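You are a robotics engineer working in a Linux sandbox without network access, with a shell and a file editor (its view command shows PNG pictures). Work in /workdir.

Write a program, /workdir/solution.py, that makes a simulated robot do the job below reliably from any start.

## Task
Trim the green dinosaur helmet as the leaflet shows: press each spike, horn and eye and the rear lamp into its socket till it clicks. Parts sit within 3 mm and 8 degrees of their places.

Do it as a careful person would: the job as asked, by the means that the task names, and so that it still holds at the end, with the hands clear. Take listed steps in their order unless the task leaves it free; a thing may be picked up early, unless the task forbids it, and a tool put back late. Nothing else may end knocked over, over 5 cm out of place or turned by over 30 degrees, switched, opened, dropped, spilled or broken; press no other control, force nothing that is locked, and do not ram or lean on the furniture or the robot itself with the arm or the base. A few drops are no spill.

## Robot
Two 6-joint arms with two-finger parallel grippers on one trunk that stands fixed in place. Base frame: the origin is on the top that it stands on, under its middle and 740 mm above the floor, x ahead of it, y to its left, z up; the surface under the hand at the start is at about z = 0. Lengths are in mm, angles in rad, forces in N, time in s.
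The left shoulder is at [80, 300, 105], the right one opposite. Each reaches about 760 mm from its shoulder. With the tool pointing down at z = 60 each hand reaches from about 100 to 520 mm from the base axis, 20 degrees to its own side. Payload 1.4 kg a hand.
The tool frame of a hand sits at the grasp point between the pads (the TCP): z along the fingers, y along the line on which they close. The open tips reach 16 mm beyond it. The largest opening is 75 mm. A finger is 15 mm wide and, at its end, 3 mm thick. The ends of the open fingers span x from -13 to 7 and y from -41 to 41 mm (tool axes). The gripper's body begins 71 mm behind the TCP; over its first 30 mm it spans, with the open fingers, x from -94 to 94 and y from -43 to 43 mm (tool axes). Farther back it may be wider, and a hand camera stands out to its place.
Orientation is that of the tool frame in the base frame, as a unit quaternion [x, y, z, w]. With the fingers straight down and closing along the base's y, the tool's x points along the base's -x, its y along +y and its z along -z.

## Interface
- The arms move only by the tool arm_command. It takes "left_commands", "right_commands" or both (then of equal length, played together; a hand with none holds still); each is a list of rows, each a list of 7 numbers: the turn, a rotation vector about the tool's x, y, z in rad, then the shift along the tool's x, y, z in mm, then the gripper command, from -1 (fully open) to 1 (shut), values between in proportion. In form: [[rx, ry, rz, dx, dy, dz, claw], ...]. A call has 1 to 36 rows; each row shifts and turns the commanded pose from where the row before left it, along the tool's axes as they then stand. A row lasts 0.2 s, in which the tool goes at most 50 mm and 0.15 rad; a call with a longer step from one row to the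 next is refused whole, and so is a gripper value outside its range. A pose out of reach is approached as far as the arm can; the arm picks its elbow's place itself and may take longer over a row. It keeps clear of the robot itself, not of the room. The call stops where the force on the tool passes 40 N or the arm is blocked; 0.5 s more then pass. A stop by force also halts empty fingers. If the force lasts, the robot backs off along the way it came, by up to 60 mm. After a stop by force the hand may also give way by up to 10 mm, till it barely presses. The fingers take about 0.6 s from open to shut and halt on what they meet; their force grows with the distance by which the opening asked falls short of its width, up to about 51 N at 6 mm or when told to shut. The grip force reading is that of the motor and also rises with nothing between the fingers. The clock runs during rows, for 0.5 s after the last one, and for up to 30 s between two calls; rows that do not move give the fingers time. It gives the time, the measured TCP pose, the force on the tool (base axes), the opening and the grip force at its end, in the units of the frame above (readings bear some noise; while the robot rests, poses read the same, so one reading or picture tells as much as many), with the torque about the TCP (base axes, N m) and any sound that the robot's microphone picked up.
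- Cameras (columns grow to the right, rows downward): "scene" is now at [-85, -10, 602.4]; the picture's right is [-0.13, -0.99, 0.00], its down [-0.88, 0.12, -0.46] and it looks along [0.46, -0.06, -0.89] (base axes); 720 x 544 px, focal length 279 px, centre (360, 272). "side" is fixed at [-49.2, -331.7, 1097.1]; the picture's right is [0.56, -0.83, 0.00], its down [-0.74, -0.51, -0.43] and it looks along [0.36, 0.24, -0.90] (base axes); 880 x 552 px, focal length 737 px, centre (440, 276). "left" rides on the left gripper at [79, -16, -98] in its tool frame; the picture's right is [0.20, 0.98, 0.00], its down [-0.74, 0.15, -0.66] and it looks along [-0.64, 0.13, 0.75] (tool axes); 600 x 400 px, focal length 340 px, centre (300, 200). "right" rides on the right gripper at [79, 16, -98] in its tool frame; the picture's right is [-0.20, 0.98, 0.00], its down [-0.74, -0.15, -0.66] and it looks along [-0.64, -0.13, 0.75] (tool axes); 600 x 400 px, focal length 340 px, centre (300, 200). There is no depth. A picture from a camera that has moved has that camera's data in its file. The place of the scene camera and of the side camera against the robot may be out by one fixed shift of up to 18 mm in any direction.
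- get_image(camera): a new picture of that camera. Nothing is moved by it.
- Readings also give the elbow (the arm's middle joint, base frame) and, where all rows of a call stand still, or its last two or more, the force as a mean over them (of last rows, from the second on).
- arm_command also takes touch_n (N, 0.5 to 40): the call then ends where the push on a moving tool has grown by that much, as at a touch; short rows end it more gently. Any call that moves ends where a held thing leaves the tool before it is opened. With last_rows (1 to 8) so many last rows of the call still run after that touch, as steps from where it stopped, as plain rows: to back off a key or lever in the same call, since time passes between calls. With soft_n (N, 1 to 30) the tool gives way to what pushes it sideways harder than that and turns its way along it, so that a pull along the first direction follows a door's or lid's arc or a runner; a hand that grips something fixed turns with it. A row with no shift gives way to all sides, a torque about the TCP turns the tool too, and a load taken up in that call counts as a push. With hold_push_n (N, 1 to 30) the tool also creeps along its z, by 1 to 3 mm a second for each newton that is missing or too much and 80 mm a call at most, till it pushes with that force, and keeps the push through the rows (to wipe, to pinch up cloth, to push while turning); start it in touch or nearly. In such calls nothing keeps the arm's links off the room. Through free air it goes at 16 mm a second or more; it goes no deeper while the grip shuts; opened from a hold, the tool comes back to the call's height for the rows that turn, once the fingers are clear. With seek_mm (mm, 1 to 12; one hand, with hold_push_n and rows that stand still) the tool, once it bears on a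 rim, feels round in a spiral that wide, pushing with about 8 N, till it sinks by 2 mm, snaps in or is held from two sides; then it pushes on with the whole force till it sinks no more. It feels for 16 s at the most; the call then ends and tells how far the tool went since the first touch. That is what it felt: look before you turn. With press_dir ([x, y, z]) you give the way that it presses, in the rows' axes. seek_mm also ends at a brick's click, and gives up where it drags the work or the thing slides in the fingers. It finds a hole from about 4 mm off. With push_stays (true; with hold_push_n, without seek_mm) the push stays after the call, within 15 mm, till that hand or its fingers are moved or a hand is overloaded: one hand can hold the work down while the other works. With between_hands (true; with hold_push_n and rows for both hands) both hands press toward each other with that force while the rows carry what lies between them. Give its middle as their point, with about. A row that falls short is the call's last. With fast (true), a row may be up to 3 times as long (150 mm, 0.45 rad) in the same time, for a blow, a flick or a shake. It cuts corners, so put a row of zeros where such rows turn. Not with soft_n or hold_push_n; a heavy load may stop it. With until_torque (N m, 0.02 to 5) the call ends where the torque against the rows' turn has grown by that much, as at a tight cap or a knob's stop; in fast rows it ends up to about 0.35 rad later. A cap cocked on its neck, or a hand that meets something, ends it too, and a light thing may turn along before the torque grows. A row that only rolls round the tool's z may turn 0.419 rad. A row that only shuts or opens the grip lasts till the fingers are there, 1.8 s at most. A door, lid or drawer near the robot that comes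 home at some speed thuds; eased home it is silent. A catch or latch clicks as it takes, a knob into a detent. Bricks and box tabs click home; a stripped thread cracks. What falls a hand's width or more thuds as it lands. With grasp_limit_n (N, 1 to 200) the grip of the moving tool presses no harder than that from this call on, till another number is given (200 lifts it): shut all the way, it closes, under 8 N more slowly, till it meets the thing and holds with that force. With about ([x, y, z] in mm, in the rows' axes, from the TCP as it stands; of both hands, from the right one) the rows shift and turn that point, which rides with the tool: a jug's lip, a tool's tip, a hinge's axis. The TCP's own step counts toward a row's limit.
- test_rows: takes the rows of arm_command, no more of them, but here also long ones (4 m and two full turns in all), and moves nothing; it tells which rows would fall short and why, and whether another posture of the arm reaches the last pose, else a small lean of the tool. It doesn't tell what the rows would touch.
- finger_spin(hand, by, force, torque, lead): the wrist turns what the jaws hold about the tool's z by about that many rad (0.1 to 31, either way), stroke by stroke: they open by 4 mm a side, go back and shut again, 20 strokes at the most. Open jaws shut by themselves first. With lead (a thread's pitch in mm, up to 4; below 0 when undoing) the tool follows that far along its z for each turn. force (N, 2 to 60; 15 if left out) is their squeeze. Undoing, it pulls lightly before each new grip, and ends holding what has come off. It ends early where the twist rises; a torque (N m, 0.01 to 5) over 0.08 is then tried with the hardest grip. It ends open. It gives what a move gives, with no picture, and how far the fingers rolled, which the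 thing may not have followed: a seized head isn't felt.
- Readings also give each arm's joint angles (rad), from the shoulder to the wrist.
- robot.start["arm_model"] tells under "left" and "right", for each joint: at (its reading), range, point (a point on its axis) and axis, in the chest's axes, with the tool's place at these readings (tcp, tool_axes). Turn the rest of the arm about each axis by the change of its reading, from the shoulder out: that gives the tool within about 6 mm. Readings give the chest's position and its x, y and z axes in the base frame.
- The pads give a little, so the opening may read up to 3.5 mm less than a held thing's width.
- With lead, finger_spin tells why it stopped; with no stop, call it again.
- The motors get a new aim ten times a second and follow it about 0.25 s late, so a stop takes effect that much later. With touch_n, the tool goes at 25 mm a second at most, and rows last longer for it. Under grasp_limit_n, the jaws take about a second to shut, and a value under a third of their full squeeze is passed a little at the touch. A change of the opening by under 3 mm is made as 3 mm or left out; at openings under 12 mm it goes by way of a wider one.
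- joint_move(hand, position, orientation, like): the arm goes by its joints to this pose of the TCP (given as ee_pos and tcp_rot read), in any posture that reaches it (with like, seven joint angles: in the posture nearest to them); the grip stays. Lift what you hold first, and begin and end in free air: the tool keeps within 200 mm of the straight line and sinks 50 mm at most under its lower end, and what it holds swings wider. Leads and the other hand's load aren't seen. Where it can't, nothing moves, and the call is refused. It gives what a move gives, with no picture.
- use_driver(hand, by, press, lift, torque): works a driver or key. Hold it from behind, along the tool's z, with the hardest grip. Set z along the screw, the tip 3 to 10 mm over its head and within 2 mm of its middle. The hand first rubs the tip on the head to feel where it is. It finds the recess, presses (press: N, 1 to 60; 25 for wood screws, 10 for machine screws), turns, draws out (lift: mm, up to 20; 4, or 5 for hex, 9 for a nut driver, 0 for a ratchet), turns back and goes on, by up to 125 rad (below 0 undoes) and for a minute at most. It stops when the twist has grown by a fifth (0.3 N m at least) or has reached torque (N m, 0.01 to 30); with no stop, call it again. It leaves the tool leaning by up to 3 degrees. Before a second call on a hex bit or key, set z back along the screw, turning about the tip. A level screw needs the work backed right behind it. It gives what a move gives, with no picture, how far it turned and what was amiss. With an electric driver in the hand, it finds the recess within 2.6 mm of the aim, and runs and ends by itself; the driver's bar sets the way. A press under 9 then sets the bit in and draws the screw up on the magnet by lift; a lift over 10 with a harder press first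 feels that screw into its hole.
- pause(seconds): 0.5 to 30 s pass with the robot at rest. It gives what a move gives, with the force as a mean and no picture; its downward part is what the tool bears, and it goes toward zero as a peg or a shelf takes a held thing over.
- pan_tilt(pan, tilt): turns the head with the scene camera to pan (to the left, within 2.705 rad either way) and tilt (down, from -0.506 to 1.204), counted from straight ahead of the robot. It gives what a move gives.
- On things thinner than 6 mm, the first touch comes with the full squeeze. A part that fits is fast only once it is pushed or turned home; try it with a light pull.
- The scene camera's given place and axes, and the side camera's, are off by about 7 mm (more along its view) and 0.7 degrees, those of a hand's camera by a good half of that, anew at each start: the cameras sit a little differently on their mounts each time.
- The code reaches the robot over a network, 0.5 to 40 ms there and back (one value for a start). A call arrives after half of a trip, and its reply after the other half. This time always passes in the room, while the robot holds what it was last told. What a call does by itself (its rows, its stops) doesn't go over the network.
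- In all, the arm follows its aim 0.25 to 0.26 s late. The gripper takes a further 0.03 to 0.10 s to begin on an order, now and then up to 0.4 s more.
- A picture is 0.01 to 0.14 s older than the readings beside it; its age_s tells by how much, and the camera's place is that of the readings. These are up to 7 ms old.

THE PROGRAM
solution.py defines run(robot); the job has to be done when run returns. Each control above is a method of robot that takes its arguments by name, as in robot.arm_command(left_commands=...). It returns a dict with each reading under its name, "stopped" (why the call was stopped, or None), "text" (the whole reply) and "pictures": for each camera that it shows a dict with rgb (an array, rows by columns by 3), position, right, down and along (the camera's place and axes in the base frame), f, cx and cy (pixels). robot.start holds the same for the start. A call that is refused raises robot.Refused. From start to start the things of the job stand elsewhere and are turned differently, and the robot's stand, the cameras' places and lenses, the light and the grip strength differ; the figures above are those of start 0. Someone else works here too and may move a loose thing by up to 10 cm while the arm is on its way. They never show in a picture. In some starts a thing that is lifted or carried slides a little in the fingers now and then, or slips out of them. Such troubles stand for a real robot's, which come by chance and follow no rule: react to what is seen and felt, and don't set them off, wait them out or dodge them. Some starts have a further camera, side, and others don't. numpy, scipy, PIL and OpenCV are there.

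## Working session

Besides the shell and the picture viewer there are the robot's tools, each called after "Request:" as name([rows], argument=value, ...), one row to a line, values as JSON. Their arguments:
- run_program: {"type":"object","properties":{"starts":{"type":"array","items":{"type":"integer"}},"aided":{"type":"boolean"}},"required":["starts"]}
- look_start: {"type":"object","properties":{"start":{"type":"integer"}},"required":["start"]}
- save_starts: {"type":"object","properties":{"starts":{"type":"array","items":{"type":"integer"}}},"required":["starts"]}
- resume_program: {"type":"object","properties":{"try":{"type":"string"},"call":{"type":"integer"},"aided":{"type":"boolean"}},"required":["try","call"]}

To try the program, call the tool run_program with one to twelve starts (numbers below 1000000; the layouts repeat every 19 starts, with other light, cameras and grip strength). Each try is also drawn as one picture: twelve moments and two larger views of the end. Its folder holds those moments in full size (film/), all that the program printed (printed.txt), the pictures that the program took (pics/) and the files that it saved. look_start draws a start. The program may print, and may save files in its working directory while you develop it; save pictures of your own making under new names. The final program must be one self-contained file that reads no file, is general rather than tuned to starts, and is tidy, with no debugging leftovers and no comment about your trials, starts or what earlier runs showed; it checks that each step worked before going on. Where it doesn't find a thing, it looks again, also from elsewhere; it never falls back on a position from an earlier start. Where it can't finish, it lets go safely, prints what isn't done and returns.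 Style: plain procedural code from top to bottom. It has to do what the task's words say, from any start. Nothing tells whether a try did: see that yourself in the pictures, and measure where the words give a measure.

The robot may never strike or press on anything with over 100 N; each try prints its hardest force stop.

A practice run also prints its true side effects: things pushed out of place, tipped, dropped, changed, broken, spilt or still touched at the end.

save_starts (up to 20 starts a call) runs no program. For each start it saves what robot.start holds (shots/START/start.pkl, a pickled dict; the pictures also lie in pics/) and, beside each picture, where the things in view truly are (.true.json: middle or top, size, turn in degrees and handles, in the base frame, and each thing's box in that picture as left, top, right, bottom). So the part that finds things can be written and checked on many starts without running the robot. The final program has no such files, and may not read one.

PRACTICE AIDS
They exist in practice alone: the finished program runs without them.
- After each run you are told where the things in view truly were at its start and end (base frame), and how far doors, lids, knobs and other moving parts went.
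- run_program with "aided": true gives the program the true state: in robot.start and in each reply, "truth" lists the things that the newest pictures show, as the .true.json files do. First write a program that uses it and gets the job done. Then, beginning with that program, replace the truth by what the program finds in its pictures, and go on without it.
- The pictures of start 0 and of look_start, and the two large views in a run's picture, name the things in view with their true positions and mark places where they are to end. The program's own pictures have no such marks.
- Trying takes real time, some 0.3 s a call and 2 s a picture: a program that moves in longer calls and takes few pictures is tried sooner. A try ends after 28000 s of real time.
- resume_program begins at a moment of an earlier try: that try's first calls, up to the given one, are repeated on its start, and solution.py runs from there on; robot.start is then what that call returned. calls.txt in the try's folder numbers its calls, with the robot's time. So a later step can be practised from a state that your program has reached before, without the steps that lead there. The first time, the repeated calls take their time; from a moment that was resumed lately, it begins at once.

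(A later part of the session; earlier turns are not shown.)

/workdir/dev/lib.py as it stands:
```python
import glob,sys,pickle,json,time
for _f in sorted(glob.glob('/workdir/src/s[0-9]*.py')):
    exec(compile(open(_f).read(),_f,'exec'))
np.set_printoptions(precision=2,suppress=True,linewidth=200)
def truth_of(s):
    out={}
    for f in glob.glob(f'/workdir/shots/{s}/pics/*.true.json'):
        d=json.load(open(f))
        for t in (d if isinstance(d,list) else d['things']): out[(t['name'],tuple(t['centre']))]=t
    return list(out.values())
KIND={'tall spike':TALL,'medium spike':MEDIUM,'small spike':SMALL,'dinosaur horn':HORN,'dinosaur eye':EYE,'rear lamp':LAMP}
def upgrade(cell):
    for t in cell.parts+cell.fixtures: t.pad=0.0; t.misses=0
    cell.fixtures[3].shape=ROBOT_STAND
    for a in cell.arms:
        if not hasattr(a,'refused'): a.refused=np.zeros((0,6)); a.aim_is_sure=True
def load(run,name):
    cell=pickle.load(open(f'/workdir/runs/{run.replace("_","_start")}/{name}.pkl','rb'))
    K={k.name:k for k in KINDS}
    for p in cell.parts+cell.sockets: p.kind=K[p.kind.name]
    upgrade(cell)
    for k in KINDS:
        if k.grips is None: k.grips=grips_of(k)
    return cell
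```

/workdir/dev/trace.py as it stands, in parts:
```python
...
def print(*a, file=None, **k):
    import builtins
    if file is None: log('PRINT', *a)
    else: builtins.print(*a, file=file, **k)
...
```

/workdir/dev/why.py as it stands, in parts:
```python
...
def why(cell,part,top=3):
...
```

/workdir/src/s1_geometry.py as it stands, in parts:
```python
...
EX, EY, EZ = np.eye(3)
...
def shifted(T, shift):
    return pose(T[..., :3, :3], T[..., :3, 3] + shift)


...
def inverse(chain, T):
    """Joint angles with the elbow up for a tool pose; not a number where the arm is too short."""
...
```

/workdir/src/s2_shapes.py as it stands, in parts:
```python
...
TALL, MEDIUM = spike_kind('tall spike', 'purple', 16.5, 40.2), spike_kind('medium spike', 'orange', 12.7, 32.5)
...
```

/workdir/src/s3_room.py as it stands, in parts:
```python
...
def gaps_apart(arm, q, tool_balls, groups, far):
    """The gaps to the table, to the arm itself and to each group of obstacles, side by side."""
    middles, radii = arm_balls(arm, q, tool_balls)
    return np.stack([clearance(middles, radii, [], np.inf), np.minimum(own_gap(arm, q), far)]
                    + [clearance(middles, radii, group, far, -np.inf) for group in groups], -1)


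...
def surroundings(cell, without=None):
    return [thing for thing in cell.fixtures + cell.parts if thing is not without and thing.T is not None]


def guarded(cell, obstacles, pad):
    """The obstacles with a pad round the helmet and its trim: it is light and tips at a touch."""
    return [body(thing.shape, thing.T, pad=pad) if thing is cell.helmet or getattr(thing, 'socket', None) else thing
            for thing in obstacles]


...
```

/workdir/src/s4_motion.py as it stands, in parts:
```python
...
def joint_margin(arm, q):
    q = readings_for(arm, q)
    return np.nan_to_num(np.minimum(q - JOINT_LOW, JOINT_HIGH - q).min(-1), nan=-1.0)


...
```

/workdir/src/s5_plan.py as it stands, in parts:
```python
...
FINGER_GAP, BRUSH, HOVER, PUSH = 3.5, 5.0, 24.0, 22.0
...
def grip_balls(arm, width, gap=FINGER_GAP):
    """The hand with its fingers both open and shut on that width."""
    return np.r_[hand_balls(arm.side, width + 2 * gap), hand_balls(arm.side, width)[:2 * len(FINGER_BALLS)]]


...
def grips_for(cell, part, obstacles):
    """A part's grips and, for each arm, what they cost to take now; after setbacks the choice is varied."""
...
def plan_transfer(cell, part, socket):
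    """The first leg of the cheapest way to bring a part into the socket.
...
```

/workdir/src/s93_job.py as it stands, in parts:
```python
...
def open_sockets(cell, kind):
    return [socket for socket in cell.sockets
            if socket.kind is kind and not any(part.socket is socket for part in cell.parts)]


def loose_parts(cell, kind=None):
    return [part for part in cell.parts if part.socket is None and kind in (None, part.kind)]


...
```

```bash
cd /workdir; cat src/s4_motion.py src/s91_parts.py
```

```text
# ---------------------------------------------------------------- the arms as they truly stand
# arm.q is the reading and arm.aim what the motors were told. arm.errors holds the joints' offsets, the step of the
# camera on its mount, the joints' sag and the step of the arm's foot. A close picture may shift arm.base further,
# which then holds until the arm travels on. A joint comes to rest short of its aim by arm.droop, and by arm.drag
# against the way that it last went; both are learnt from every free move.

PARK = np.array([-0.6, -0.35, 1.55, 1.0, np.pi / 2, 0.0])
USUAL_DRAG = np.radians([0.23, 0.53, 0.5, 0.42, 0.35, 0.35])
ERRORS_USUAL = np.r_[np.zeros(12), 0, 0.0006, 0.002, 0.011, 0.008, 0, np.zeros(6)]
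ERRORS_SPREAD = np.r_[0.012, [0.025] * 2, [0.035] * 3, [0.0035] * 3, 4, 3, 5, 1e-6, 0.0004, 0.001, [0.004] * 3,
                      [0.005] * 3, 7, 5, 4]
ROOM, HEADROOM = 16.0, 42.0


def new_arm(name, reply):
    arm = Record(name=name, side=SIDES[name], base=mounted(SIDES[name]).base, aim=None, claw=-1.0, way_up=EZ,
                 errors=ERRORS_USUAL, errors_cov=np.diag(ERRORS_SPREAD ** 2), sights=[], held=None, sees_held=False,
                 droop=np.zeros(6), drag=USUAL_DRAG, aim_is_sure=False, refused=np.zeros((0, 6)))
    take_reading(arm, reply)
    return arm


def take_reading(arm, reply):
    """The tool's pose reads more steadily than the joints do, so it is used to sharpen them."""
    q, chain = np.delete(np.array(reply[arm.name + '_joint angles'], float), 2), mounted(arm.side)
    read = pose(Rotation.from_quat(reply[arm.name + '_tcp_rot']).as_matrix(), reply[arm.name + '_ee_pos'])
    scale = np.repeat((1.0, 0.01), 3)
    slopes = np.r_[scale[:, None] * jacobian(chain, q), np.eye(6)]
    arm.q = q + np.linalg.pinv(slopes)[:, :6] @ (scale * step_between(forward(chain, q)[0], read))
    arm.opening = reply[arm.name + '_grip_width']


def gravity_torques(side, q):
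    """Rough torque of the arm's own weight about each joint, in N m."""
    T, links = forward(mounted(side), q)
    shoulder, elbow, bend, wrist = np.moveaxis(links, -2, 0)
    masses = [(1.3, (shoulder + elbow) / 2), (1.3, (elbow + bend) / 2), (0.7, (bend + wrist) / 2),
              (0.7, apply(T, (-40, 0, -100)))]
    swing = rot(EZ, -side * q[..., 0])
    lean_axis = side * (swing @ rot(EY, q[..., 1:4].sum(-1) - np.pi))[..., 0]
    joints = [(shoulder, swing[..., 1], 0), (elbow, swing[..., 1], 1), (bend, swing[..., 1], 2),
              (wrist, lean_axis, 3), (wrist, -side * T[..., :3, 2], 3)]
    torques = [sum(0.00981 * mass * (np.cross(middle - point, -EZ) * axis).sum(-1) for mass, middle in masses[first:])
               for point, axis, first in joints]
    return np.stack([0 * torques[0]] + torques, -1)


def joint_errors(side, q, errors):
    return errors[..., :6] + errors[..., 12:18] * gravity_torques(side, q)


def calibrated_base(side, errors):
    return nudged(mounted(side).base, errors[..., 18:])


def true_joints(arm):
    return arm.q + joint_errors(arm.side, arm.q, arm.errors)


def tool_pose(arm):
    return forward(arm, true_joints(arm))[0]


def readings_for(arm, q):
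    return q - joint_errors(arm.side, q - arm.errors[:6], arm.errors)


def joint_margin(arm, q):
    q = readings_for(arm, q)
    return np.nan_to_num(np.minimum(q - JOINT_LOW, JOINT_HIGH - q).min(-1), nan=-1.0)


def joints_for(arm, T):
    """True joint angles for a tool pose, kept within the joints' ranges."""
    q = inverse(arm, T)
    errors = q - readings_for(arm, q)
    return np.clip(q, JOINT_LOW + errors + 0.025, JOINT_HIGH + errors - 0.025)


def tool_balls(arm):
    """The balls of the hand as it is now, with what it holds."""
    balls = hand_balls(arm.side, arm.opening)
    if arm.held is None:
        return balls
    points = apply(arm.in_hand, arm.held.kind.probes)
    return np.r_[balls, np.c_[points, np.full(len(points), 1.0)]]


# ---------------------------------------------------------------- moving

def note(cell, reply):
    for arm in cell.arms:
        take_reading(arm, reply)
    cell.clicked = cell.clicked or 'snap' in reply['text'] or 'click' in reply['text']
    return reply


def call(cell, control, **arguments):
    try:
        return note(cell, getattr(cell.robot, control)(**arguments))
    except cell.robot.Refused as refusal:
        raise Setback(f'{control} was refused: {refusal}') from None


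def within_range(aims):
    return np.clip(aims, JOINT_LOW + 0.015, JOINT_HIGH - 0.015)


def take_up(cell, arm):
    """If the motors' aim is not known, aim at where the arm is. Close to its own body the robot may refuse that."""
    if arm.aim is not None:
        return
    arm.aim, arm.aim_is_sure = within_range(arm.q + arm.droop), True
    T = forward(mounted(arm.side), arm.aim)[0]
    try:
        call(cell, 'joint_move', hand=arm.name, position=T[:3, 3].tolist(), like=np.insert(arm.aim, 2, 0).tolist(),
             orientation=Rotation.from_matrix(T[:3, :3]).as_quat().tolist())
    except Setback:
        arm.aim_is_sure = False


def rows_through(arm, aims):
    poses = forward(mounted(arm.side), aims)[0]
    steps = inv(poses[:-1]) @ poses[1:]
    return np.c_[rotvec(steps[:, :3, :3]), steps[:, :3, 3], np.full(len(steps), arm.claw)]


def send(cell, arm, aims):
    """Lead the motors through these joint aims, one a row; a step that is too long for a row is split."""
    take_up(cell, arm)
    aims = np.r_[[arm.aim], within_range(aims)]
    while True:
        rows = rows_through(arm, aims)
        long = np.flatnonzero((norm(rows[:, :3]) > 0.147) | (norm(rows[:, 3:6]) > 49))
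        if not len(long):
            break
        aims = np.insert(aims, long + 1, (aims[long] + aims[long + 1]) / 2, axis=0)
    arm.aim = None
    for first in range(0, len(rows), 36):
        reply = call(cell, 'arm_command', **{arm.name + '_commands': rows[first:first + 36].tolist()})
        if reply['stopped']:
            raise Setback(f'the {arm.name} arm was stopped: {reply["stopped"]}')
        if 'out of reach' in reply['text']:
            arm.refused = np.r_[arm.refused, [true_joints(arm)]]
            raise Setback(f'the {arm.name} arm fell short')
    arm.aim = aims[-1] if arm.aim_is_sure else None


def check_reach(cell, arm, path):
    """Ask the robot whether it would follow a path; it keeps clear of its own body by rules of its own."""
    take_up(cell, arm)
    path = path[np.unique(np.linspace(len(path) - 1, 0, 36).astype(int))]
    rows = rows_through(arm, np.r_[[arm.aim], within_range(readings_for(arm, path) + arm.droop)])
    try:
        short = re.search(r'short: row (\d+)', cell.robot.test_rows(**{arm.name + '_commands': rows.tolist()})['text'])
    except cell.robot.Refused:
        return
    if short and arm.aim_is_sure:
        arm.refused = np.r_[arm.refused, [path[int(short[1]) - 1]]]
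        raise Setback(f'the {arm.name} arm would fall short')


def in_rows(arm, path, pace):
    """Thin a dense joint path out to one point a row, with at most the given steps and gentle ends."""
    poses = forward(arm, path)[0]
    moves = step_between(poses[:-1], poses[1:])
    lengths = np.maximum(norm(moves[:, 3:]), 350 * norm(moves[:, :3])) + 1e-9
    along = np.r_[0, np.cumsum(lengths)]
    pace = np.broadcast_to(pace, along.shape).copy()
    pace[[0, -1]] = np.minimum(pace[[0, -1]], 6.0)
    pace = np.sqrt((pace ** 2 + 30 * abs(along[:, None] - along)).min(1))
    rows = np.r_[0, np.cumsum(lengths * 2 / (pace[:-1] + pace[1:]))]
    marks = np.linspace(0, rows[-1], int(rows[-1]) + 2)[1:]
    return np.stack([np.interp(marks, rows, joint) for joint in path.T], 1)


def follow(cell, arm, path, pace, free=True):
    """Move through true joint angles, leading each joint by as much as its friction holds it back."""
    take_up(cell, arm)
    pace = np.broadcast_to(pace, len(path))
    goals = in_rows(arm, np.r_[[arm.q], readings_for(arm, path)], np.r_[pace[0], pace])
    aims, reached, ways, strain = [arm.aim], arm.q, np.zeros(6), arm.aim - arm.q - arm.droop
    for goal in goals:
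        moving = abs(goal - reached) * JOINT_LEVERS > 0.35
        ways, reached = np.where(moving, np.sign(goal - reached), ways), np.where(moving, goal, reached)
        drag = np.clip(ways * strain, arm.drag, arm.drag + 0.006 * (len(goals) == 1))
        aims.append(np.where(moving, goal + arm.droop + ways * drag, aims[-1]))
    send(cell, arm, aims[1:])
    if free and norm((reached - arm.q) * JOINT_LEVERS) > 18:
        arm.aim = None
        raise Setback(f'something holds the {arm.name} arm back')
    if free and arm.aim is not None:
        surprise = np.clip(ways * (arm.aim - arm.q - arm.droop) - arm.drag, -0.01, 0.01) * abs(ways)
        surprise = np.where(ways * (reached - arm.q) > 0, np.maximum(surprise, 0), surprise)
        arm.droop, arm.drag = arm.droop + 0.22 * ways * surprise, np.maximum(arm.drag + 0.05 * surprise, 0.002)


def joint_line(a, b):
    return np.linspace(a, b, int(norm((b - a) * JOINT_LEVERS) / 10) + 2)[1:]


def height_of(arm, q, balls):
    return clearance(*arm_balls(arm, q, balls), [], far=200.0)


def way_out(arm, T, up, balls, obstacles):
    """Joint path from a pose straight along up till there is room all round, and for unknown parts below."""
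    path = joints_for(arm, shifted(T, np.arange(0, 100, 4.0)[:, None] * up))
    path = path[np.cumsum(~(path[:, 2] > min(path[0, 2] - 0.01, 0.6))) == 0]
    if not len(path):
        raise Setback('a pose is out of reach')
    gaps = gaps_apart(arm, path, balls, grouped(arm, path[:1], balls, obstacles, ROOM), ROOM + 4)
    usable = np.cumsum((gaps < np.minimum(gaps[0] - 3.0, 3.0)).any(1)) == 0
    room = 4 * np.minimum(gaps[:, 0], HEADROOM + ROOM + 4) - (np.maximum(ROOM + 4 - gaps, 0) ** 2).sum(1)
    return path[:np.argmax(room - 1e3 * ~usable) + 1]


def way_between(cell, arm, start, goal, balls, obstacles):
    """Short joint path between two postures, by way of raised and random ones.

    Where an end lies close to an obstacle, the path may be as close to that one, but only near that end.
    """
    ends = np.array([start, goal])
    groups = grouped(arm, ends, balls, obstacles, ROOM + 2)
    headroom = np.r_[HEADROOM, np.zeros(len(groups) + 1)]
    at_ends = gaps_apart(arm, ends, balls, groups, ROOM + 2) - 1.5

    def is_free(q, need):
        leave = 0.06 * norm((q[:, None] - ends) * JOINT_LEVERS)[..., None] * (headroom == 0)
        needed = np.minimum(need + headroom, (at_ends + leave).min(1))
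        return (gaps_apart(arm, q, balls, groups, ROOM + 2) >= needed).all(1)

    raised = joints_for(arm, shifted(forward(arm, ends)[0][:, None], np.array([40, 90, 160, 250])[:, None] * EZ))
    folded = [np.r_[end[0], lift, PARK[2:4], end[4:]]
              for end in (start, (start + goal) / 2, goal) for lift in (-0.35, 0.1)]
    nodes = np.r_[ends, raised.reshape(-1, 6), folded]
    for extra, need in ((0, ROOM), (40, ROOM), (60, 11.0), (120, 7.0)):
        between = start + np.clip(cell.random.uniform(-0.3, 1.3, (extra, 1)), 0, 1) * (goal - start)
        scatter = cell.random.normal((0, -0.2, 0, -0.1, 0, 0), 0.3, (extra, 6)) * cell.random.uniform(0.3, 1.2, (extra, 1))
        nodes = np.r_[nodes, between + scatter]
        nodes = nodes[(joint_margin(arm, nodes) > 0.025) | (np.arange(len(nodes)) < 2)]
        nodes = nodes[is_free(nodes, need)]
        lengths = norm((nodes[:, None] - nodes) * JOINT_LEVERS) + 30
        checked = set()
        for _ in range(150):
            previous = shortest_path(lengths, indices=0, return_predecessors=True)[1]
            if previous[1] < 0:
                break
            stops = [1]
            while stops[0] != 0:
                stops.insert(0, previous[stops[0]])
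            for a, b in set(zip(stops, stops[1:])) - checked:
                checked.add((a, b))
                if not is_free(joint_line(nodes[a], nodes[b]), need).all():
                    lengths[a, b] = lengths[b, a] = np.inf
            if all(np.isfinite(lengths[a, b]) for a, b in zip(stops, stops[1:])):
                return np.vstack([joint_line(nodes[a], nodes[b]) for a, b in zip(stops, stops[1:])])
    raise Setback(f'no free way for the {arm.name} arm')


def obstacles_for(cell, arm):
    other = other_arm(cell, arm)
    return guarded(cell, surroundings(cell, arm.held), 3.0) + [arm_body(other, true_joints(other), 35.0)]


def travel(cell, arm, goal, up=EZ, opening=None, onward=0.0):
    """Move to a tool pose round all obstacles, leaving along arm.way_up and arriving against up.

    The arm has to be able to go onward from there by that much.
    """
    obstacles, balls = obstacles_for(cell, arm), tool_balls(arm)
    if opening is not None:
        balls = np.r_[balls, hand_balls(arm.side, opening)[:2 * len(FINGER_BALLS)]]
    leaving = way_out(arm, tool_pose(arm), arm.way_up, balls, obstacles)
    if len(leaving) > 1:
        follow(cell, arm, leaving, np.clip(1.3 * arm_clearance(arm, leaving, balls, obstacles), 9.0, 30.0))
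    arm.base = calibrated_base(arm.side, arm.errors)
    arriving = way_out(arm, goal, up, balls, obstacles)[::-1]
    path = np.r_[way_between(cell, arm, true_joints(arm), arriving[0], balls, obstacles), arriving]
    check_reach(cell, arm, np.r_[path, [joints_for(arm, shifted(goal, -onward * up))]])
    arm.way_up, arm.claw = up, arm.claw if opening is None else claw_for(opening)
    follow(cell, arm, path, np.clip(1.3 * arm_clearance(arm, path, balls, obstacles), 9.0, 42.0))


def park(cell, arm):
    if norm((true_joints(arm) - PARK) * JOINT_LEVERS) > 60:
        travel(cell, arm, forward(arm, PARK)[0])


def claw_for(opening):
    return float(np.clip(1 - opening / 37.5, -1, 1))


def set_opening(cell, arm, opening):
    arm.claw = claw_for(opening)
    take_up(cell, arm)
    send(cell, arm, [arm.aim])


# ---------------------------------------------------------------- finding the parts

RESTING_SPREAD = spread((0.035, 0.035, 0.14), (3.5, 3.5, 0.8))


def floor_under(cell, place):
    """Height of what a thing at that place would rest on."""
    for thing in cell.trays + [cell.jig]:
        reach = thing.shape[0].points.max(0)
        if (abs(apply(inv(thing.T), place)[:2]) < reach[:2]).all():
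            return reach[2]
    return 0.0


def attitudes(cell, kind, view, pixel):
    """For each way in which a part of that kind may rest where the picture shows it, its poses."""
    groups = []
    for R in kind.rests:
        upright = abs(R[2, 2]) > 0.99
        yaws = [0.0] * 2 if upright and kind.round else np.arange(10 if upright else 20) * np.pi / 10
        height = resting(kind, R, np.zeros(3))[2] @ (0, 0, 0.4 * kind.height, 1)
        floor = floor_under(cell, on_level(view, pixel, height + 9))
        place = on_level(view, pixel, floor + height) - height * EZ
        groups.append([resting(kind, rot(EZ, yaw) @ R, place) for yaw in yaws])
    place = on_level(view, pixel, TRAY_TOP + 0.4 * kind.height)
    for hole in np.vstack([apply(tray.T, TRAY_HOLES) for tray in cell.trays]):
        if norm((hole - place)[:2]) < 20:
            groups.append([pose(rot(EZ, yaw), hole) for yaw in np.arange(1 if kind.round else 10) * np.pi / 10])
    return groups


def weigh(cell, guess, views):
    """Fit a guess to several pictures in turn; its score tells how well it explains them."""
    scores, counts = [0.0], [1e-6]
    for view in views:
        found = fit(view, guess, cell.random, 200)
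        if found.count > 15:
            miss = step_between(guess.T, found.T)
            surprise = miss @ np.linalg.solve(joint_spread(view, guess.T, guess.cov), miss)
            if found.score > 0.3:
                adopt(view, guess, found, camera=False)
            scores.append(found.score - 0.004 * surprise)
            counts.append(found.count)
    guess.score = np.average(scores, weights=counts)
    return guess


def merit(guess):
    """Above zero where a guess fits well enough; a horn's outline is the easiest to find by chance."""
    return guess.score - (0.66 if guess.kind is HORN else 0.5)


def first_guess(cell, kind, view, T, part):
    guess, cov = body(kind.shape, T, RESTING_SPREAD, kind=kind, stands_for=part), spread((0.02, 0.02, 0.14), (5, 5, 0.8))
    found, guess.score = coarse_fit(view, guess, T, joint_spread(view, T, cov), cell.random, 100)
    guess.T = pose(rot(EZ, step_between(T, found)[2]) @ T[:3, :3], on_level(view, project(view, found[:3, 3]), T[2, 3]))
    return guess


def examine(cell, kinds, views, pixel, part=None):
    """The best guess for what shows at that pixel of the first view."""
    guesses = []
    for kind in kinds:
        for poses in attitudes(cell, kind, views[0], pixel):
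            group = sorted((first_guess(cell, kind, views[0], T, part) for T in poses), key=lambda guess: -guess.score)
            guesses += [weigh(cell, guess, views) for guess in group[:2 if kind.round else 3]]
    return max(guesses, key=merit)


def presence(cell, view, tint):
    """For each pixel, how much of a small part's area round it has the tint."""
    layer = tinted(view, tint) * (1 - cv2.dilate(footprint(view, cell.leaflet), window(view, 10)))
    if tint == 'pale':
        layer *= 1 - 0.75 * np.float32(cv2.dilate(footprint(view, cell.jig), window(view, 8)))
    return cv2.blur(cv2.blur(layer, window(view, 13).shape), window(view, 13).shape)


def leads(cell, views, tint):
    """Places where a part of that tint may be, the likeliest first, each with the view and pixel that show it."""
    found, layers = [], [presence(cell, view, tint) for view in views]
    for view, layer in zip(views, layers):
        pixels = np.argwhere((layer > 0.15) & (layer == cv2.dilate(layer, window(view, 22))))[:, ::-1]
        pixels = pixels[np.unique(pixels // 12, axis=0, return_index=True)[1]]
        for pixel in pixels[~covered(view, on_level(view, pixels, 26.0), by_parts=False)]:
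            place = on_level(view, pixel, 16 + floor_under(cell, on_level(view, pixel, 34.0)))
            if (place > TABLE_SPOTS[0] - 40)[:2].all() and (place < TABLE_SPOTS[-1] + 40)[:2].all():
                found.append(Record(view=view, pixel=pixel, place=place))
    if not found:
        return []
    places, votes, weights = np.array([lead.place for lead in found]), 0.0, 0.5
    for view, layer in zip(views, layers):
        weight = ~covered(view, places + 6 * EZ, by_parts=False) / np.maximum(norm(places - view.C[:3, 3]) / 400, 1) ** 2
        votes += weight * sample(cv2.dilate(layer, window(view, 12)), project(view, places))
        weights += weight
    return [found[k] for k in np.argsort(-votes / weights) if votes[k] > 0.1 * weights[k]]


def lost_parts(cell, tint=None):
    return [part for part in cell.parts if part.T is None and tint in (None, part.kind.tint)]


def middle_of(part):
    return apply(part.T, (0, 0, 0.4 * part.kind.height))


def accounted_for(cell, lead):
    known = [part for part in cell.parts if part.T is not None]
    return hidden(lead.view.C[:3, 3], on_level(lead.view, lead.pixel[None], 0.0), known, 3.0)[0]


def spot_parts(cell, views, patience):
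    """Follow up the leads in these views until no part is missing."""
    for tint in dict.fromkeys(part.kind.tint for part in lost_parts(cell)):
        kinds, tried, found = [kind for kind in KINDS if kind.tint == tint], [], leads(cell, views, tint)
        for lead in found:
            if not lost_parts(cell, tint) or len(tried) >= patience:
                break
            if any(norm(lead.place - place) < 16 for place in tried) or accounted_for(cell, lead):
                continue
            tried.append(lead.place)
            lead = min((other for other in found if norm(other.place - lead.place) < 12),
                       key=lambda other: norm(other.place - other.view.C[:3, 3]))
            others = [view for view in views if view is not lead.view and not covered(view, lead.place[None] + 6 * EZ)[0]]
            others.sort(key=lambda view: norm(lead.place - view.C[:3, 3]))
            guess = examine(cell, kinds, [lead.view] + others[:2], lead.pixel)
            apart = all(norm(middle_of(guess) - middle_of(part)) > 14 for part in cell.parts if part.T is not None)
            for part in [part for part in lost_parts(cell) if part.kind is guess.kind][:1]:
                if merit(guess) > 0 and apart:
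                    part.T, part.cov, part.checked = guess.T, guess.cov, False
            for view in [lead.view] + others[:2]:
                view.layers.clear()


def look_at(cell, target, direction, distance):
    """A picture of that place from about that direction, by the arm on its side unless that has a poor view."""
    first = cell.arms[int(target[1] < cell.helmet.T[1, 3] / 2)]
    for limit, arm in itertools.product((2.6, np.inf), (first, other_arm(cell, first))):
        park(cell, other_arm(cell, arm))
        goal, cost = viewpoint(cell, arm, target, direction, distance, 18.0 if distance < 250 else 60.0)
        if cost < limit:
            travel(cell, arm, goal, opening=60.0)
            return look(cell, arm)
    raise Setback('a place is out of sight of both hands')


def search(cell, wanted, views=(), near=None):
    """Look over the table, always where the most is left unseen, until the wanted parts are found."""
    spots = TABLE_SPOTS[::3] + 24 * EZ
    reach = np.min([norm(spots - arm.base[:3, 3]) for arm in cell.arms], 0)
    unseen = (clearance(spots[:, None], 0.0, cell.fixtures) > 2) * np.clip((640 - reach) / 100, 0, 1)
    if near is not None:
        unseen *= 1 + 15 * np.exp(-(norm(spots[:, :2] - near[:2]) / 120) ** 2)
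    around, fresh = norm(spots[:, None] - spots) < 110, []
    for _ in range(24):
        if all(part.T is not None for part in wanted):
            return
        for view in views:
            unseen *= np.where(covered(view, spots - 10 * EZ) | (norm(spots - view.C[:3, 3]) > 480), 1.0, 0.3)
        best = np.argmax((around @ unseen) * (unseen > 0))
        unseen[around[best]] *= 0.6
        try:
            views = [look_at(cell, spots[best], EZ + cell.random.normal(0, 0.2, 3), 290.0)]
        except Setback:
            views = []
            continue
        fresh = fresh[-5:] + views
        spot_parts(cell, fresh, 4)


def inspect(cell, part):
    """Make sure of a part's attitude from two close views; if it isn't there, it is lost."""
    target, turn = middle_of(part), cell.random.uniform(0, 2 * np.pi)
    views = [look_at(cell, target, rot(EZ, turn) @ direction, 205.0) for direction in ((0.25, 0, 1), (-0.6, 0.6, 1))]
    kinds = [kind for kind in KINDS if kind.tint == part.kind.tint]
    unmoved = weigh(cell, body(part.shape, part.T, RESTING_SPREAD, kind=part.kind, stands_for=part), views)
    guess = max(examine(cell, kinds, views, project(views[0], target), part), unmoved, key=merit)
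    if merit(guess) < -0.03 or guess.kind is not part.kind:
        lose(part)
        spot_parts(cell, views, 3)
        raise Setback(f'the {part.kind.name} is not where it was')
    part.T, part.cov, part.checked = guess.T, guess.cov, True
    for other in cell.parts:
        if other is not part and other.T is not None and other.socket is None and norm(middle_of(other) - target) < 80:
            other.cov = RESTING_SPREAD
            weigh(cell, other, views)


def lose(part):
    part.T, part.last_place, part.checked = None, part.T[:3, 3], False


def survey(cell):
    """Calibrate the arms and find the fixtures, the trays' holes and all parts."""
    raise_arms(cell)
    find_fixtures(cell)
    views = [view_of(cell, shot) for shot in study_cell(cell)]
    refit_leaflet(cell, views)
    spot_parts(cell, views, 14)
    for tray in cell.trays:
        find_holes(cell, tray, views)
    search(cell, cell.parts, views)
```

```bash
cd /workdir/dev; cat > w1.py <<'E'
from why import *
cell=load('022_25','c360')
for a in cell.arms: print(a.name,a.q, a.held)
for p in cell.parts: print(p.kind.name, None if p.T is None else (p.T[:3,3].round(0),p.T[:3,2].round(2)), p.socket is not None)
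part=loose_parts(cell,MEDIUM)[0]
print(cell.helmet.T)
why(cell,part,4)
E
OMP_NUM_THREADS=1 python w1.py
```

```text
left [-0.65 -0.35  1.49  1.05  1.56  0.03] None
right [-0.07  0.43  1.38  1.43  1.34  1.97] None
tall spike (array([ 277., -167.,  142.]), array([ 0.05, -0.  ,  1.  ])) True
tall spike (array([ 245., -167.,  140.]), array([-0.2 , -0.  ,  0.98])) True
medium spike (array([ 308., -167.,  137.]), array([0.3 , 0.  , 0.95])) True
medium spike (array([ 441., -236.,   18.]), array([-0.84,  0.16, -0.51])) False
small spike (array([ 276., -314.,    6.]), array([0.79, 0.61, 0.01])) False
small spike (array([180., 223.,   6.]), array([-1.  , -0.03,  0.01])) False
horn (array([ 189., -378.,   11.]), array([0.01, 0.01, 1.  ])) False
horn None False
eye (array([  76., -490.,   11.]), array([0.03, 0.02, 1.  ])) False
eye (array([274., 221.,  20.]), array([ 0.01,  0.  , -1.  ])) False
lamp (array([378., 161.,  10.]), array([ 0.97, -0.24, -0.02])) False
[[   1.     -0.      0.01  270.36]
 [   0.      1.     -0.   -166.98]
 [  -0.01    0.      1.      0.42]
 [   0.      0.      0.      1.  ]]
left 0
right 0
```

```bash
cd /workdir/dev; cat > w1.py <<'E'
from why import *
cell=load('022_25','c360')
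part=loose_parts(cell,MEDIUM)[0]
obstacles=surroundings(cell,part); grips,start,first=grips_for(cell,part,obstacles)
arm=cell.arms[1]
names=['helmet','jig','leaf','stand','tray0','tray1']+[p.kind.name for p in obstacles[6:]]
print([ (n,t.T[:3,3].round(0)) for n,t in zip(names,obstacles)][:6])
print(part.T)
rows=[]
for k in range(2):
  for g in range(len(grips.T)):
    T=start.poses[k]@grips.T[g]
    if T[2,2]>-0.8: continue
    q=inverse(arm,np.array([T,shifted(T,HOVER*EZ)]))
    m=joint_margin(arm,q).min()
    if m<0: rows.append((99,g,k,'margin',m)); continue
    gaps=gaps_apart(arm,q,grip_balls(arm,grips.width[g]),[[t] for t in guarded(cell,obstacles,7.)],20.).min(0)
    rows.append((-gaps.min(),g,k,f'w{grips.width[g]:.0f} p{np.degrees(grips.pitch[g]):.0f} z{T[2,3]:.1f} m{m:.2f}',{n:round(float(v),1) for n,v in zip(['floor','own']+names,gaps) if v<8}))
rows.sort(key=lambda r:r[0])
for r in rows[:25]: print(r[1:])
print(len(rows))
E
OMP_NUM_THREADS=1 python w1.py
```

```text
[('helmet', array([ 270., -167.,    0.])), ('jig', array([ 270., -167.,    0.])), ('leaf', array([ 532., -469.,   -0.])), ('stand', array([0., 0., 0.])), ('tray0', array([272., 101.,  -0.])), ('tray1', array([ 271., -435.,   -0.]))]
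[[   0.5    -0.19   -0.84  441.34]
 [  -0.1    -0.98    0.16 -236.35]
 [  -0.86    0.01   -0.51   17.83]
 [   0.      0.      0.      1.  ]]
(457, 1, 'w12 p240 z33.4 m0.29', {'helmet': -2.2, 'leaf': -12.8})
(456, 1, 'w12 p240 z30.9 m0.30', {'helmet': -4.0, 'leaf': -14.0})
(455, 1, 'w12 p240 z28.4 m0.31', {'helmet': -5.8, 'leaf': -15.2})
(451, 1, 'w12 p240 z18.4 m0.35', {'floor': 0.9, 'helmet': -16.0, 'leaf': -16.2, 'medium spike': 5.4})
(453, 1, 'w12 p240 z23.5 m0.32', {'floor': 6.0, 'helmet': -7.4, 'leaf': -16.7})
(452, 1, 'w12 p240 z20.9 m0.34', {'floor': 3.4, 'helmet': -12.2, 'leaf': -17.6})
(440, 1, 'w12 p230 z15.0 m0.14', {'floor': -3.4, 'helmet': 0.3, 'jig': 2.8, 'leaf': -17.8})
(454, 1, 'w12 p240 z26.0 m0.31', {'helmet': -5.6, 'leaf': -18.0})
(441, 1, 'w12 p230 z17.2 m0.13', {'floor': -1.1, 'helmet': 3.2, 'jig': 4.7, 'leaf': -18.4})
(447, 1, 'w12 p230 z31.1 m0.05', {'leaf': -19.1})
(442, 1, 'w12 p230 z19.2 m0.11', {'floor': 0.8, 'helmet': 6.9, 'jig': 8.0, 'leaf': -20.4})
(448, 1, 'w12 p230 z33.1 m0.03', {'leaf': -21.2})
(450, 1, 'w12 p240 z15.8 m0.38', {'floor': -1.7, 'helmet': -21.8, 'jig': 4.0, 'leaf': -12.2, 'medium spike': 0.3})
(443, 1, 'w12 p230 z21.2 m0.09', {'floor': 2.8, 'leaf': -22.4})
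(446, 1, 'w12 p230 z28.1 m0.05', {'leaf': -22.8})
(449, 1, 'w12 p240 z13.3 m0.38', {'floor': -4.2, 'helmet': -23.6, 'jig': 3.4, 'leaf': -13.4, 'medium spike': 0.8})
(444, 1, 'w12 p230 z23.2 m0.07', {'floor': 4.8, 'leaf': -24.4})
(445, 1, 'w12 p230 z25.2 m0.05', {'floor': 6.8, 'leaf': -26.4})
(466, 1, 'w12 p250 z33.1 m0.53', {'helmet': -27.3, 'leaf': 5.4, 'medium spike': -5.3})
(1700, 1, 'w44 p-15 z14.6 m0.92', {'floor': -15.5, 'helmet': -28.0, 'jig': -12.8, 'leaf': 1.3, 'medium spike': -6.7})
(1701, 1, 'w44 p-15 z16.6 m0.91', {'floor': -13.4, 'helmet': -28.3, 'jig': -11.9, 'leaf': 3.3, 'medium spike': -6.1})
(1868, 0, 'w44 p160 z14.7 m0.84', {'floor': -15.5, 'helmet': -28.9, 'jig': -13.5, 'leaf': 2.1, 'medium spike': 7.8})
(1694, 1, 'w44 p-20 z14.7 m0.84', {'floor': -15.5, 'helmet': -28.9, 'jig': -13.5, 'leaf': 2.1, 'medium spike': 7.8})
(1702, 1, 'w44 p-15 z18.7 m0.90', {'floor': -11.4, 'helmet': -29.0, 'jig': -10.6, 'leaf': 5.3, 'medium spike': -5.4})
(1880, 0, 'w44 p180 z14.1 m0.90', {'floor': -15.0, 'helmet': -29.5, 'jig': -11.5, 'leaf': 3.3, 'tall spike': 4.9, 'medium spike': -22.0})
292
```

```bash
cd /workdir; ls runs | tail -8; for r in 022 023; do echo == $r; grep -iE "shove|pick|set_down|Trying" runs/${r}_start25/printed.txt | cut -c1-170 | head -30; done; cat dev/trace.py
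```

```text
018_start32
019_start0
020_start27
020_start32
021_start22
022_start25
023_start25
024_start25
== 022
== 023


import pickle, time, sys, traceback, os
np.set_printoptions(precision=1, suppress=True, linewidth=220, floatmode='fixed')
G_ = globals(); TR = Record(now=0.0, n=0, sends=[], cell=None, truth={}, t0=time.time(), last=None, fit=None, calls=0)
os.makedirs('ov', exist_ok=True); LOG = open('trace.txt', 'w')
def log(*a): print(f'{TR.now:5.0f} #{TR.calls}', *a, file=LOG, flush=True)
class Spy:
    def __init__(s, r): s.r = r; s.Refused = r.Refused; s.start = r.start
    def __getattr__(s, n):
        def f(**k):
            r = getattr(s.r, n)(**k); TR.calls += 1
            if 'time' in r: TR.now = r['time']; TR.last = r
            if r.get('truth'): TR.truth = r['truth']
            if 'heard' in r.get('text', ''): log('HEARD', [l for l in r['text'].split('\n') if 'heard' in l])
            if r.get('stopped'): log('STOP', r['stopped'])
            return r
        return f
def wrap(name):
    def deco(fn):
        old = G_[name]; G_[name] = lambda *a, **k: fn(old, *a, **k)
    return deco
def overlay(view, things, tag):
    im = np.ascontiguousarray(view.rgb).copy()
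    for th, T in things:
        for u in project(view, outline(view, th, T, 4.0)[0]):
            cv2.circle(im, tuple((u * 16).astype(int)), 12, (0, 255, 255) if th.shape[0].paint in ('purple', 'black') else (255, 0, 255), -1, cv2.LINE_AA, 4)
    TR.n += 1; cv2.imwrite(f'ov/{TR.n:03d}_{tag}.jpg', im[:, :, ::-1], [1, 90]); return f'ov{TR.n}'
def dstep(s): return f'{np.degrees(s[:3])}{s[3:]}'
def snap(cell, name):
    keep = cell.robot, [a.sights for a in cell.arms], [k.grips for k in KINDS]; cell.robot = None
    for k in KINDS: k.grips = None
    try: pickle.dump(cell, open(name + '.pkl', 'wb'))
    finally:
        cell.robot = keep[0]
        for k, g in zip(KINDS, keep[2]): k.grips = g
@wrap('fit')
def _(old, *a, **k):
    TR.fit = old(*a, **k); return TR.fit
@wrap('send')
def _(old, cell, arm, aims, **k):
    q0, a0 = arm.q, arm.aim
    try: old(cell, arm, aims, **k)
    finally: TR.sends.append((TR.calls, arm.name, sys._getframe(3).f_code.co_name, sys._getframe(2).f_code.co_name, q0, a0, np.array(aims), arm.q, TR.last[arm.name + '_contact_force'], TR.last[arm.name + '_moment']))
@wrap('survey')
def _(old, cell):
    TR.cell = cell; old(cell); snap(cell, 'survey'); log('SURVEY', [p.kind.name for p in lost_parts(cell)], [len(t.holes) for t in cell.trays])
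@wrap('look_at')
def _(old, cell, target, d, dist):
    v = old(cell, target, d, dist)
    if dist > 250: log('search', target)
    return v
@wrap('inspect')
def _(old, cell, part, *a):
    T = part.T; old(cell, part, *a); log('inspect', part.kind.name, part.T[:3, 3], f'tilt {np.degrees(np.arccos(min(part.T[2, 2], 1))):.0f}', 'moved', (part.T - T)[:3, 3])
@wrap('examine')
def _(old, cell, kinds, views, pixel, part=None):
    g = old(cell, kinds, views, pixel, part); log(' examine', g.kind.name, f'{g.score:.2f}', g.T[:3, 3], overlay(views[0], [(g, g.T)], 'exam')); return g
@wrap('anchor')
def _(old, cell, arm, view, thing, least):
    T0, P0 = view.hand.T, thing.T; ok = old(cell, arm, view, thing, least); f = TR.fit
    if f.count: log(' anchor', thing.shape[0].paint, f'{f.score:.2f}/{f.count}', 'hand', dstep(step_between(T0, view.hand.T)), 'thing', dstep(step_between(P0, thing.T)) if hasattr(thing, 'kind') else '', overlay(view, [(thing, thing.T)], 'part') if hasattr(thing, 'kind') or not ok else '')
    if f.count: view.anchored = thing
    return ok
@wrap('see_held')
def _(old, cell, arm, view):
    H = arm.in_hand
    try: old(cell, arm, view)
    finally: log(' held', f'{TR.fit.score:.2f}/{TR.fit.count} w{arm.opening:.1f}', 'change', dstep(step_between(H, arm.in_hand)), 'vs plan', dstep(step_between(inv(arm.held.kind.grips.T[arm.grip]), arm.in_hand)), overlay(view, [(t, t.T) for t in [arm.held] + ([view.anchored] if hasattr(view, 'anchored') else [])], 'held'))
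def desc(p):
    g, st = p.part.kind.grips, p.station
    if st is None: return f"{p.part.kind.name} {p.arm.name} w{g.width[p.grip]:.0f} p{np.degrees(g.pitch[p.grip]):.0f} c{g.cost[p.grip]:.1f} ->X"
    return f"{p.part.kind.name} {p.arm.name} w{g.width[p.grip]:.0f} p{np.degrees(g.pitch[p.grip]):.0f} c{g.cost[p.grip]:.1f} ->{'S' if st.socket else 'H' if st.holder else 'T'} {p.cost:.1f} {p.goal[:3, 3]}"
@wrap('pick')
def _(old, cell, plan):
    snap(cell, f'c{TR.calls}'); log('PICK', desc(plan)); old(cell, plan)
@wrap('deliver')
def _(old, cell, plan):
    snap(cell, f'c{TR.calls}'); log('DELIVER', desc(plan)); old(cell, plan)
@wrap('settle')
def _(old, cell, arm, goal):
    n = TR.calls; m = old(cell, arm, goal); TR.settled = goal; log(f'  settle {TR.calls - n} {m:.1f}'); return m
@wrap('see_landing')
def _(old, cell, arm, holder, goal, watched):
    r = peg_end(arm, goal); a = apply(inv(goal) @ TR.settled @ arm.in_hand, -PEG * EZ); l = old(cell, arm, holder, goal, watched)
    log('  TAP' if TR.tapped is not TR.settled else '  more', 'from', a, 'read', r, 'seen', l, 'W' if TR.confirmed else '-'); TR.tapped = TR.settled; return l
TR.tapped = None
@wrap('watch_pose')
def _(old, cell, arm, goal):
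    w, c = old(cell, arm, goal); log('  watch', f'{c:.1f}'); return w, c
@wrap('see_peg')
def _(old, cell, arm, holder, watched, doubt=1.0):
    ad, ft = G_['adopt'], G_['fit']; got = []
    def fit_(view, thing, *a):
        f = ft(view, thing, *a)
        if thing is arm.held and a[-1] == 700: got.append((view, thing.T, f))
        return f
    G_['fit'] = fit_
    try: TR.confirmed = old(cell, arm, holder, watched, doubt)
    finally: G_['fit'] = ft
    for view, T, f in got: log(' second', f'{f.score:.2f}/{f.count}', dstep(step_between(T, f.T)), overlay(view, [(arm.held, f.T), (holder, holder.T)], 'second'))
    return TR.confirmed
@wrap('press')
def _(old, cell, arm, up, depth, force):
    if cell.clicked: return
    T = tool_pose(arm)
    try: old(cell, arm, up, depth, force)
    finally:
        F = np.array(TR.last[arm.name + '_contact_force']); d = step_between(T, tool_pose(arm))
        log('  push', f'F {F @ up:.1f} side {norm(F - up * (F @ up)):.1f} depth {d[3:] @ up:.1f} side {norm(np.cross(d[3:], up)):.1f} turn {np.degrees(norm(d[:3])):.1f} w{arm.opening:.1f}', 'CLICK' if cell.clicked else '')
@wrap('shove')
def _(old, cell, part):
    snap(cell, f'c{TR.calls}'); T = part.T; log('SHOVE', part.kind.name, T[:3, 3]); old(cell, part); log(' shoved to', part.T[:3, 3])
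@wrap('set_down')
def _(old, cell, arm):
    log('SETDOWN'); old(cell, arm)
_Setback_init = Setback.__init__
def _init(s, *a): Exception.__init__(s, *a); log('SETBACK', *a)
Setback.__init__ = _init
def print(*a, file=None, **k):
    import builtins
    if file is None: log('PRINT', *a)
    else: builtins.print(*a, file=file, **k)
_run = run
def run(robot):
    import builtins
    try: _run(Spy(robot))
    except Exception: log(traceback.format_exc()); builtins.print(traceback.format_exc().split('\n')[-2])
    finally:
        pickle.dump(TR.sends, open('sends.pkl', 'wb'))
        builtins.print('real', round(time.time() - TR.t0), 'sim', round(TR.now), 'clicked', sum(p.socket is not None for p in TR.cell.parts))
```

```bash
cd /workdir; for r in 022 023; do echo == $r; grep -E "SHOVE|PICK|SETDOWN|SETBACK|inspect|DELIVER" runs/${r}_start25/trace.txt | cut -c1-130 | head -34; done; cat dev/exp.py
```

```text
== 022
 1076 #360 inspect medium spike [ 441.3 -236.4   17.8] tilt 121 moved [ 1.5  1.1 -0.1]
 1076 #360 SHOVE medium spike [ 441.3 -236.4   17.8]
 1097 #375 inspect medium spike [ 452.5 -190.4   17.8] tilt 120 moved [-2.0  1.4 -0.1]
 1097 #375 SHOVE medium spike [ 452.5 -190.4   17.8]
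 1156 #394 inspect medium spike [ 471.0 -161.8   17.8] tilt 120 moved [-11.4  -6.7   0.1]
 1156 #394 SHOVE medium spike [ 471.0 -161.8   17.8]
 1206 #411 inspect medium spike [ 486.7 -140.2   17.8] tilt 120 moved [-22.6  -1.4  -0.0]
 1206 #411 SHOVE medium spike [ 486.7 -140.2   17.8]
 1257 #428 inspect medium spike [ 499.2 -104.8   17.9] tilt 119 moved [-11.1  -2.8   0.2]
 1257 #428 SHOVE medium spike [ 499.2 -104.8   17.9]
 1314 #445 inspect medium spike [ 506.0 -140.8   17.7] tilt 120 moved [-2.7  6.6 -0.1]
 1314 #445 SHOVE medium spike [ 506.0 -140.8   17.7]
 1362 #459 inspect medium spike [502.2 -98.7  17.8] tilt 120 moved [ 2.8 -1.7  0.2]
 1362 #459 SHOVE medium spike [502.2 -98.7  17.8]
 1406 #477 inspect medium spike [ 507.3 -146.0   17.8] tilt 119 moved [-2.3 -3.9  0.0]
 1406 #477 SHOVE medium spike [ 507.3 -146.0   17.8]
 1437 #493 inspect medium spike [ 501.7 -104.8   17.8] tilt 120 moved [-0.7 -2.7  0.1]
 1437 #493 SHOVE medium spike [ 501.7 -104.8   17.8]
 1481 #514 inspect medium spike [ 514.9 -142.3   17.8] tilt 120 moved [4.6 8.2 0.2]
 1481 #514 SHOVE medium spike [ 514.9 -142.3   17.8]
 1513 #532 inspect medium spike [ 503.5 -103.0   17.8] tilt 120 moved [-5.8 -4.6 -0.0]
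 1513 #532 SHOVE medium spike [ 503.5 -103.0   17.8]
 1550 #552 inspect medium spike [ 513.2 -153.4   17.6] tilt 120 moved [ 2.0 -5.4 -0.1]
 1550 #552 SHOVE medium spike [ 513.2 -153.4   17.6]
 1573 #562 SETBACK a pose is out of reach
 1588 #569 inspect medium spike [492.7 -86.0   5.8] tilt 90 moved [-16.7  22.7 -11.8]
 1588 #569 PICK medium spike right w27 p280 c1.4 ->T 9.5 [140.0 130.8   6.0]
 1608 #578 DELIVER medium spike right w27 p280 c1.4 ->T 9.5 [140.0 130.8   6.0]
 1645 #597 inspect medium spike [143.8 132.7   5.8] tilt 89 moved [ 2.0  2.8 -7.0]
 1645 #597 PICK medium spike right w27 p-45 c2.0 ->H 5.0 [234.0 101.0  18.0]
 1670 #611 DELIVER medium spike right w27 p-45 c2.0 ->H 4.9 [234.0 101.0  18.0]
 1700 #630 SETBACK the right arm fell short
 1700 #630 DELIVER medium spike right w27 p-45 c2.0 ->H 4.8 [ 234.1 -505.2   17.7]
 1753 #660 PICK medium spike right w12 p20 c0.1 ->S 0.3 [ 215.2 -167.1  129.3]
== 023
 1056 #350 DELIVER medium spike right w12 p5 c0.0 ->S 0.2 [ 215.2 -167.1  129.3]
def go(cell):
    call(cell, 'pause', seconds=0.5)
    for arm in cell.arms: arm.aim = None
    log('done', fit_kind(cell, MEDIUM))
```

```bash
cd /workdir/dev; cat > w1.py <<'E'
from why import *
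for n in ('c375','c394','c411','c428','c459'):
    cell=load('022_25',n)
    part=loose_parts(cell,MEDIUM)[0]
    print(n,part.T[:3,3],part.T[:3,2])
    why(cell,part,2)
    p=plan_transfer(cell,part,open_sockets(cell,MEDIUM)[0])
    print('  plan',p and (p.cost,p.station is None,part.kind.grips.width[p.grip],np.degrees(part.kind.grips.pitch[p.grip])))
E
OMP_NUM_THREADS=1 python w1.py
```

```text
c375 [ 452.48 -190.42   17.76] [-0.86  0.01 -0.51]
left 0
right 1
  w12 p240 19.0 post 0.0 [14. 40. 71. 68. 89. 14.] {'helmet': 2, 'leaf': 15, 'medium spike': 11}
  plan (30.0, True, np.float64(12.0), np.float64(239.99999999999997))
c394 [ 471.02 -161.78   17.77] [-0.86  0.11 -0.5 ]
left 0
right 7
  w12 p240 0.1 post 0.0 [16. 48. 62. 71. 90. 24.] {'floor': 4, 'helmet': 13}
  plan (30.0, True, np.float64(12.0), np.float64(239.99999999999997))
c411 [ 486.71 -140.16   17.79] [-0.86  0.1  -0.5 ]
left 0
right 8
  w12 p250 0.1 post 0.0 [20. 43. 69. 60. 94. 26.] {'floor': 3, 'helmet': 13}
  w12 p240 1.0 post 0.4 [18. 54. 51. 75. 90. 25.] {'floor': 1}
  plan (30.0, True, np.float64(12.0), np.float64(250.00000000000003))
c428 [ 499.21 -104.83   17.86] [-0.87  0.08 -0.49]
left 0
right 19
  w12 p260 0.2 post 0.0 [25. 41. 73. 49. 99. 29.] {'floor': 5}
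  plan (30.0, True, np.float64(12.0), np.float64(260.0))
c459 [502.19 -98.7   17.8 ] [-0.86 -0.12 -0.49]
left 0
right 12
  w12 p250 0.3 post 0.3 [24. 52. 53. 66. 92. 15.] {'floor': 3}
  plan (30.0, True, np.float64(12.0), np.float64(250.00000000000003))
```

```bash
cd /workdir; ls runs/024_start25 runs/024_start25/film; grep -n "" runs/024_start25/calls.txt | sed -n '335,372p' | cut -c1-140; head -c 1500 runs/024_start25/trace.txt
```

```text
runs/024_start25:
c1001.pkl
c1010.pkl
c1021.pkl
c1039.pkl
c1050.pkl
c1059.pkl
c1070.pkl
c1088.pkl
c1098.pkl
c1107.pkl
c1126.pkl
c1139.pkl
c1148.pkl
c1177.pkl
c1188.pkl
c1197.pkl
c1208.pkl
c1237.pkl
c1250.pkl
c361.pkl
c381.pkl
c406.pkl
c419.pkl
c438.pkl
c448.pkl
c464.pkl
c474.pkl
c484.pkl
c504.pkl
c514.pkl
c523.pkl
c552.pkl
c563.pkl
c572.pkl
c592.pkl
c602.pkl
c611.pkl
c622.pkl
c640.pkl
c650.pkl
c659.pkl
c670.pkl
c690.pkl
c702.pkl
c711.pkl
c737.pkl
c750.pkl
c759.pkl
c774.pkl
c786.pkl
c802.pkl
c811.pkl
c837.pkl
c850.pkl
c859.pkl
c885.pkl
c895.pkl
c904.pkl
c931.pkl
c941.pkl
c950.pkl
c988.pkl
calls.txt
film
film.png
ov
pics
printed.txt
sends.pkl
solution.py
trace.txt

runs/024_start25/film:
00_1044s.png
01_1102s.png
02_1227s.png
03_1295s.png
04_1438s.png
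05_1514s.png
06_1685s.png
07_1776s.png
08_1971s.png
09_2078s.png
10_2313s.png
11_2377s.png
335:335 1019.4 s get_image
336:336 1020.8 s arm_command
337:337 1021.8 s arm_command
338:338 1023.4 s arm_command
339:339 1030.0 s arm_command
340:340 1031.4 s arm_command
341:341 1036.4 s arm_command
342:342 1036.5 s get_image
343:343 1038.1 s arm_command
344:344 1038.2 s get_image
345:345 1039.4 s arm_command
346:346 1040.1 s arm_command
347:347 1041.0 s arm_command
348:348 1042.3 s arm_command
349:349 1042.4 s get_image
350:350 1043.8 s arm_command
351:351 1048.2 s arm_command
352:352 1057.9 s pause
353:353 1059.5 s joint_move
354:354 1059.6 s test_rows
355:355 1062.5 s arm_command
356:356 1062.5 s get_image
357:357 1073.3 s test_rows
358:358 1075.7 s arm_command
359:359 1075.7 s get_image
360:360 1075.9 s test_rows
361:361 1077.6 s arm_command
362:362 1077.6 s get_image
363:363 1085.0 s pause
364:364 1086.4 s joint_move
365:365 1086.4 s test_rows
366:366 1088.1 s arm_command
367:367 1088.2 s get_image
368:368 1089.5 s arm_command
369:369 1089.6 s test_rows
370:370 1091.1 s arm_command
371:371 1091.1 s get_image
372:372 1091.2 s test_rows
 1085 #361 SHOVE medium spike [ 441.3 -236.4   17.8]
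 1088 #365  anchor blue 0.52/33 hand [ 0.3 -0.0 -0.1][ 0.0  2.4 -1.6] thing  
 1088 #365  anchor orange 0.06/73 hand [0.0 0.0 0.0][0.0 0.0 0.0] thing [0.0 0.0 0.0][0.0 0.0 0.0] ov1
 1088 #365 SETBACK the medium spike is not where it was
 1088 #365 PRINT Trying again: the medium spike is not where it was
 1093 #372  examine medium spike 0.14 [ 420.5 -246.4   13.5] ov2
 1093 #372  examine medium spike 0.65 [ 147.0 -323.4    6.0] ov3
 1093 #372  examine eye 0.22 [ 204.7 -321.1   19.6] ov4
 1093 #372  examine horn 0.47 [ 108.3 -373.1    8.5] ov5
 1093 #372  examine horn 0.40 [ 425.0 -255.9   27.0] ov6
 1093 #372 SETBACK the medium spike is not where it was
 1093 #372 PRINT Trying again: the medium spike is not where it was
 1116 #381  examine medium spike 0.71 [ 146.1 -321.7    6.0] ov7
 1116 #381 inspect medium spike [ 146.1 -321.7    6.0] tilt 90 moved [-1.0  1.7 -0.1]
 1116 #381 PICK medium spike right w44 p65 c2.0 ->T 16.8 [ 225.4 -649.3    6.0]
 1130 #385  anchor blue 0.62/16 hand [0.0 0.0 0.0][0.0 0.0 0.0] thing  ov8
 1130 #385  anchor orange 0.76/78 hand [-0.0  0.0  0.0][-0.3  0.3  0.9] thing [ 0.3  0.1 -0.6][ 0.1 -0.3 -0.1] ov9
 1133 #387  anchor blue 0.52/13 hand [0.0 0.0 0.0][0.0 0.0 0.0] thing  ov10
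 1133 #387  anchor orange 0.63/94 hand [ 0.0 -0.0 -0.0][-0.3  0.4  0.1] thing [ 0.1  0.1 -0.0][ 0.1 -0.2 -0.0] ov11
 1134 #388   settle 1 0.9
 1137 #390 STOP stopped in row 4 (right hand): the held thing left the tool; th
```

```bash
cd /workdir; python -c "
import cv2,numpy as np
a=[cv2.imread('runs/024_start25/film/'+n) for n in ('00_1044s.png','01_1102s.png')]
print(a[0].shape)
cv2.imwrite('v/a.png',np.hstack(a))"; ls runs/024_start25/pics | head -5; ls runs/024_start25/pics | wc -l
```

```text
(400, 640, 3)
1002_right.json
1002_right.png
1006_right.json
1006_right.png
1007_left.json
510
```

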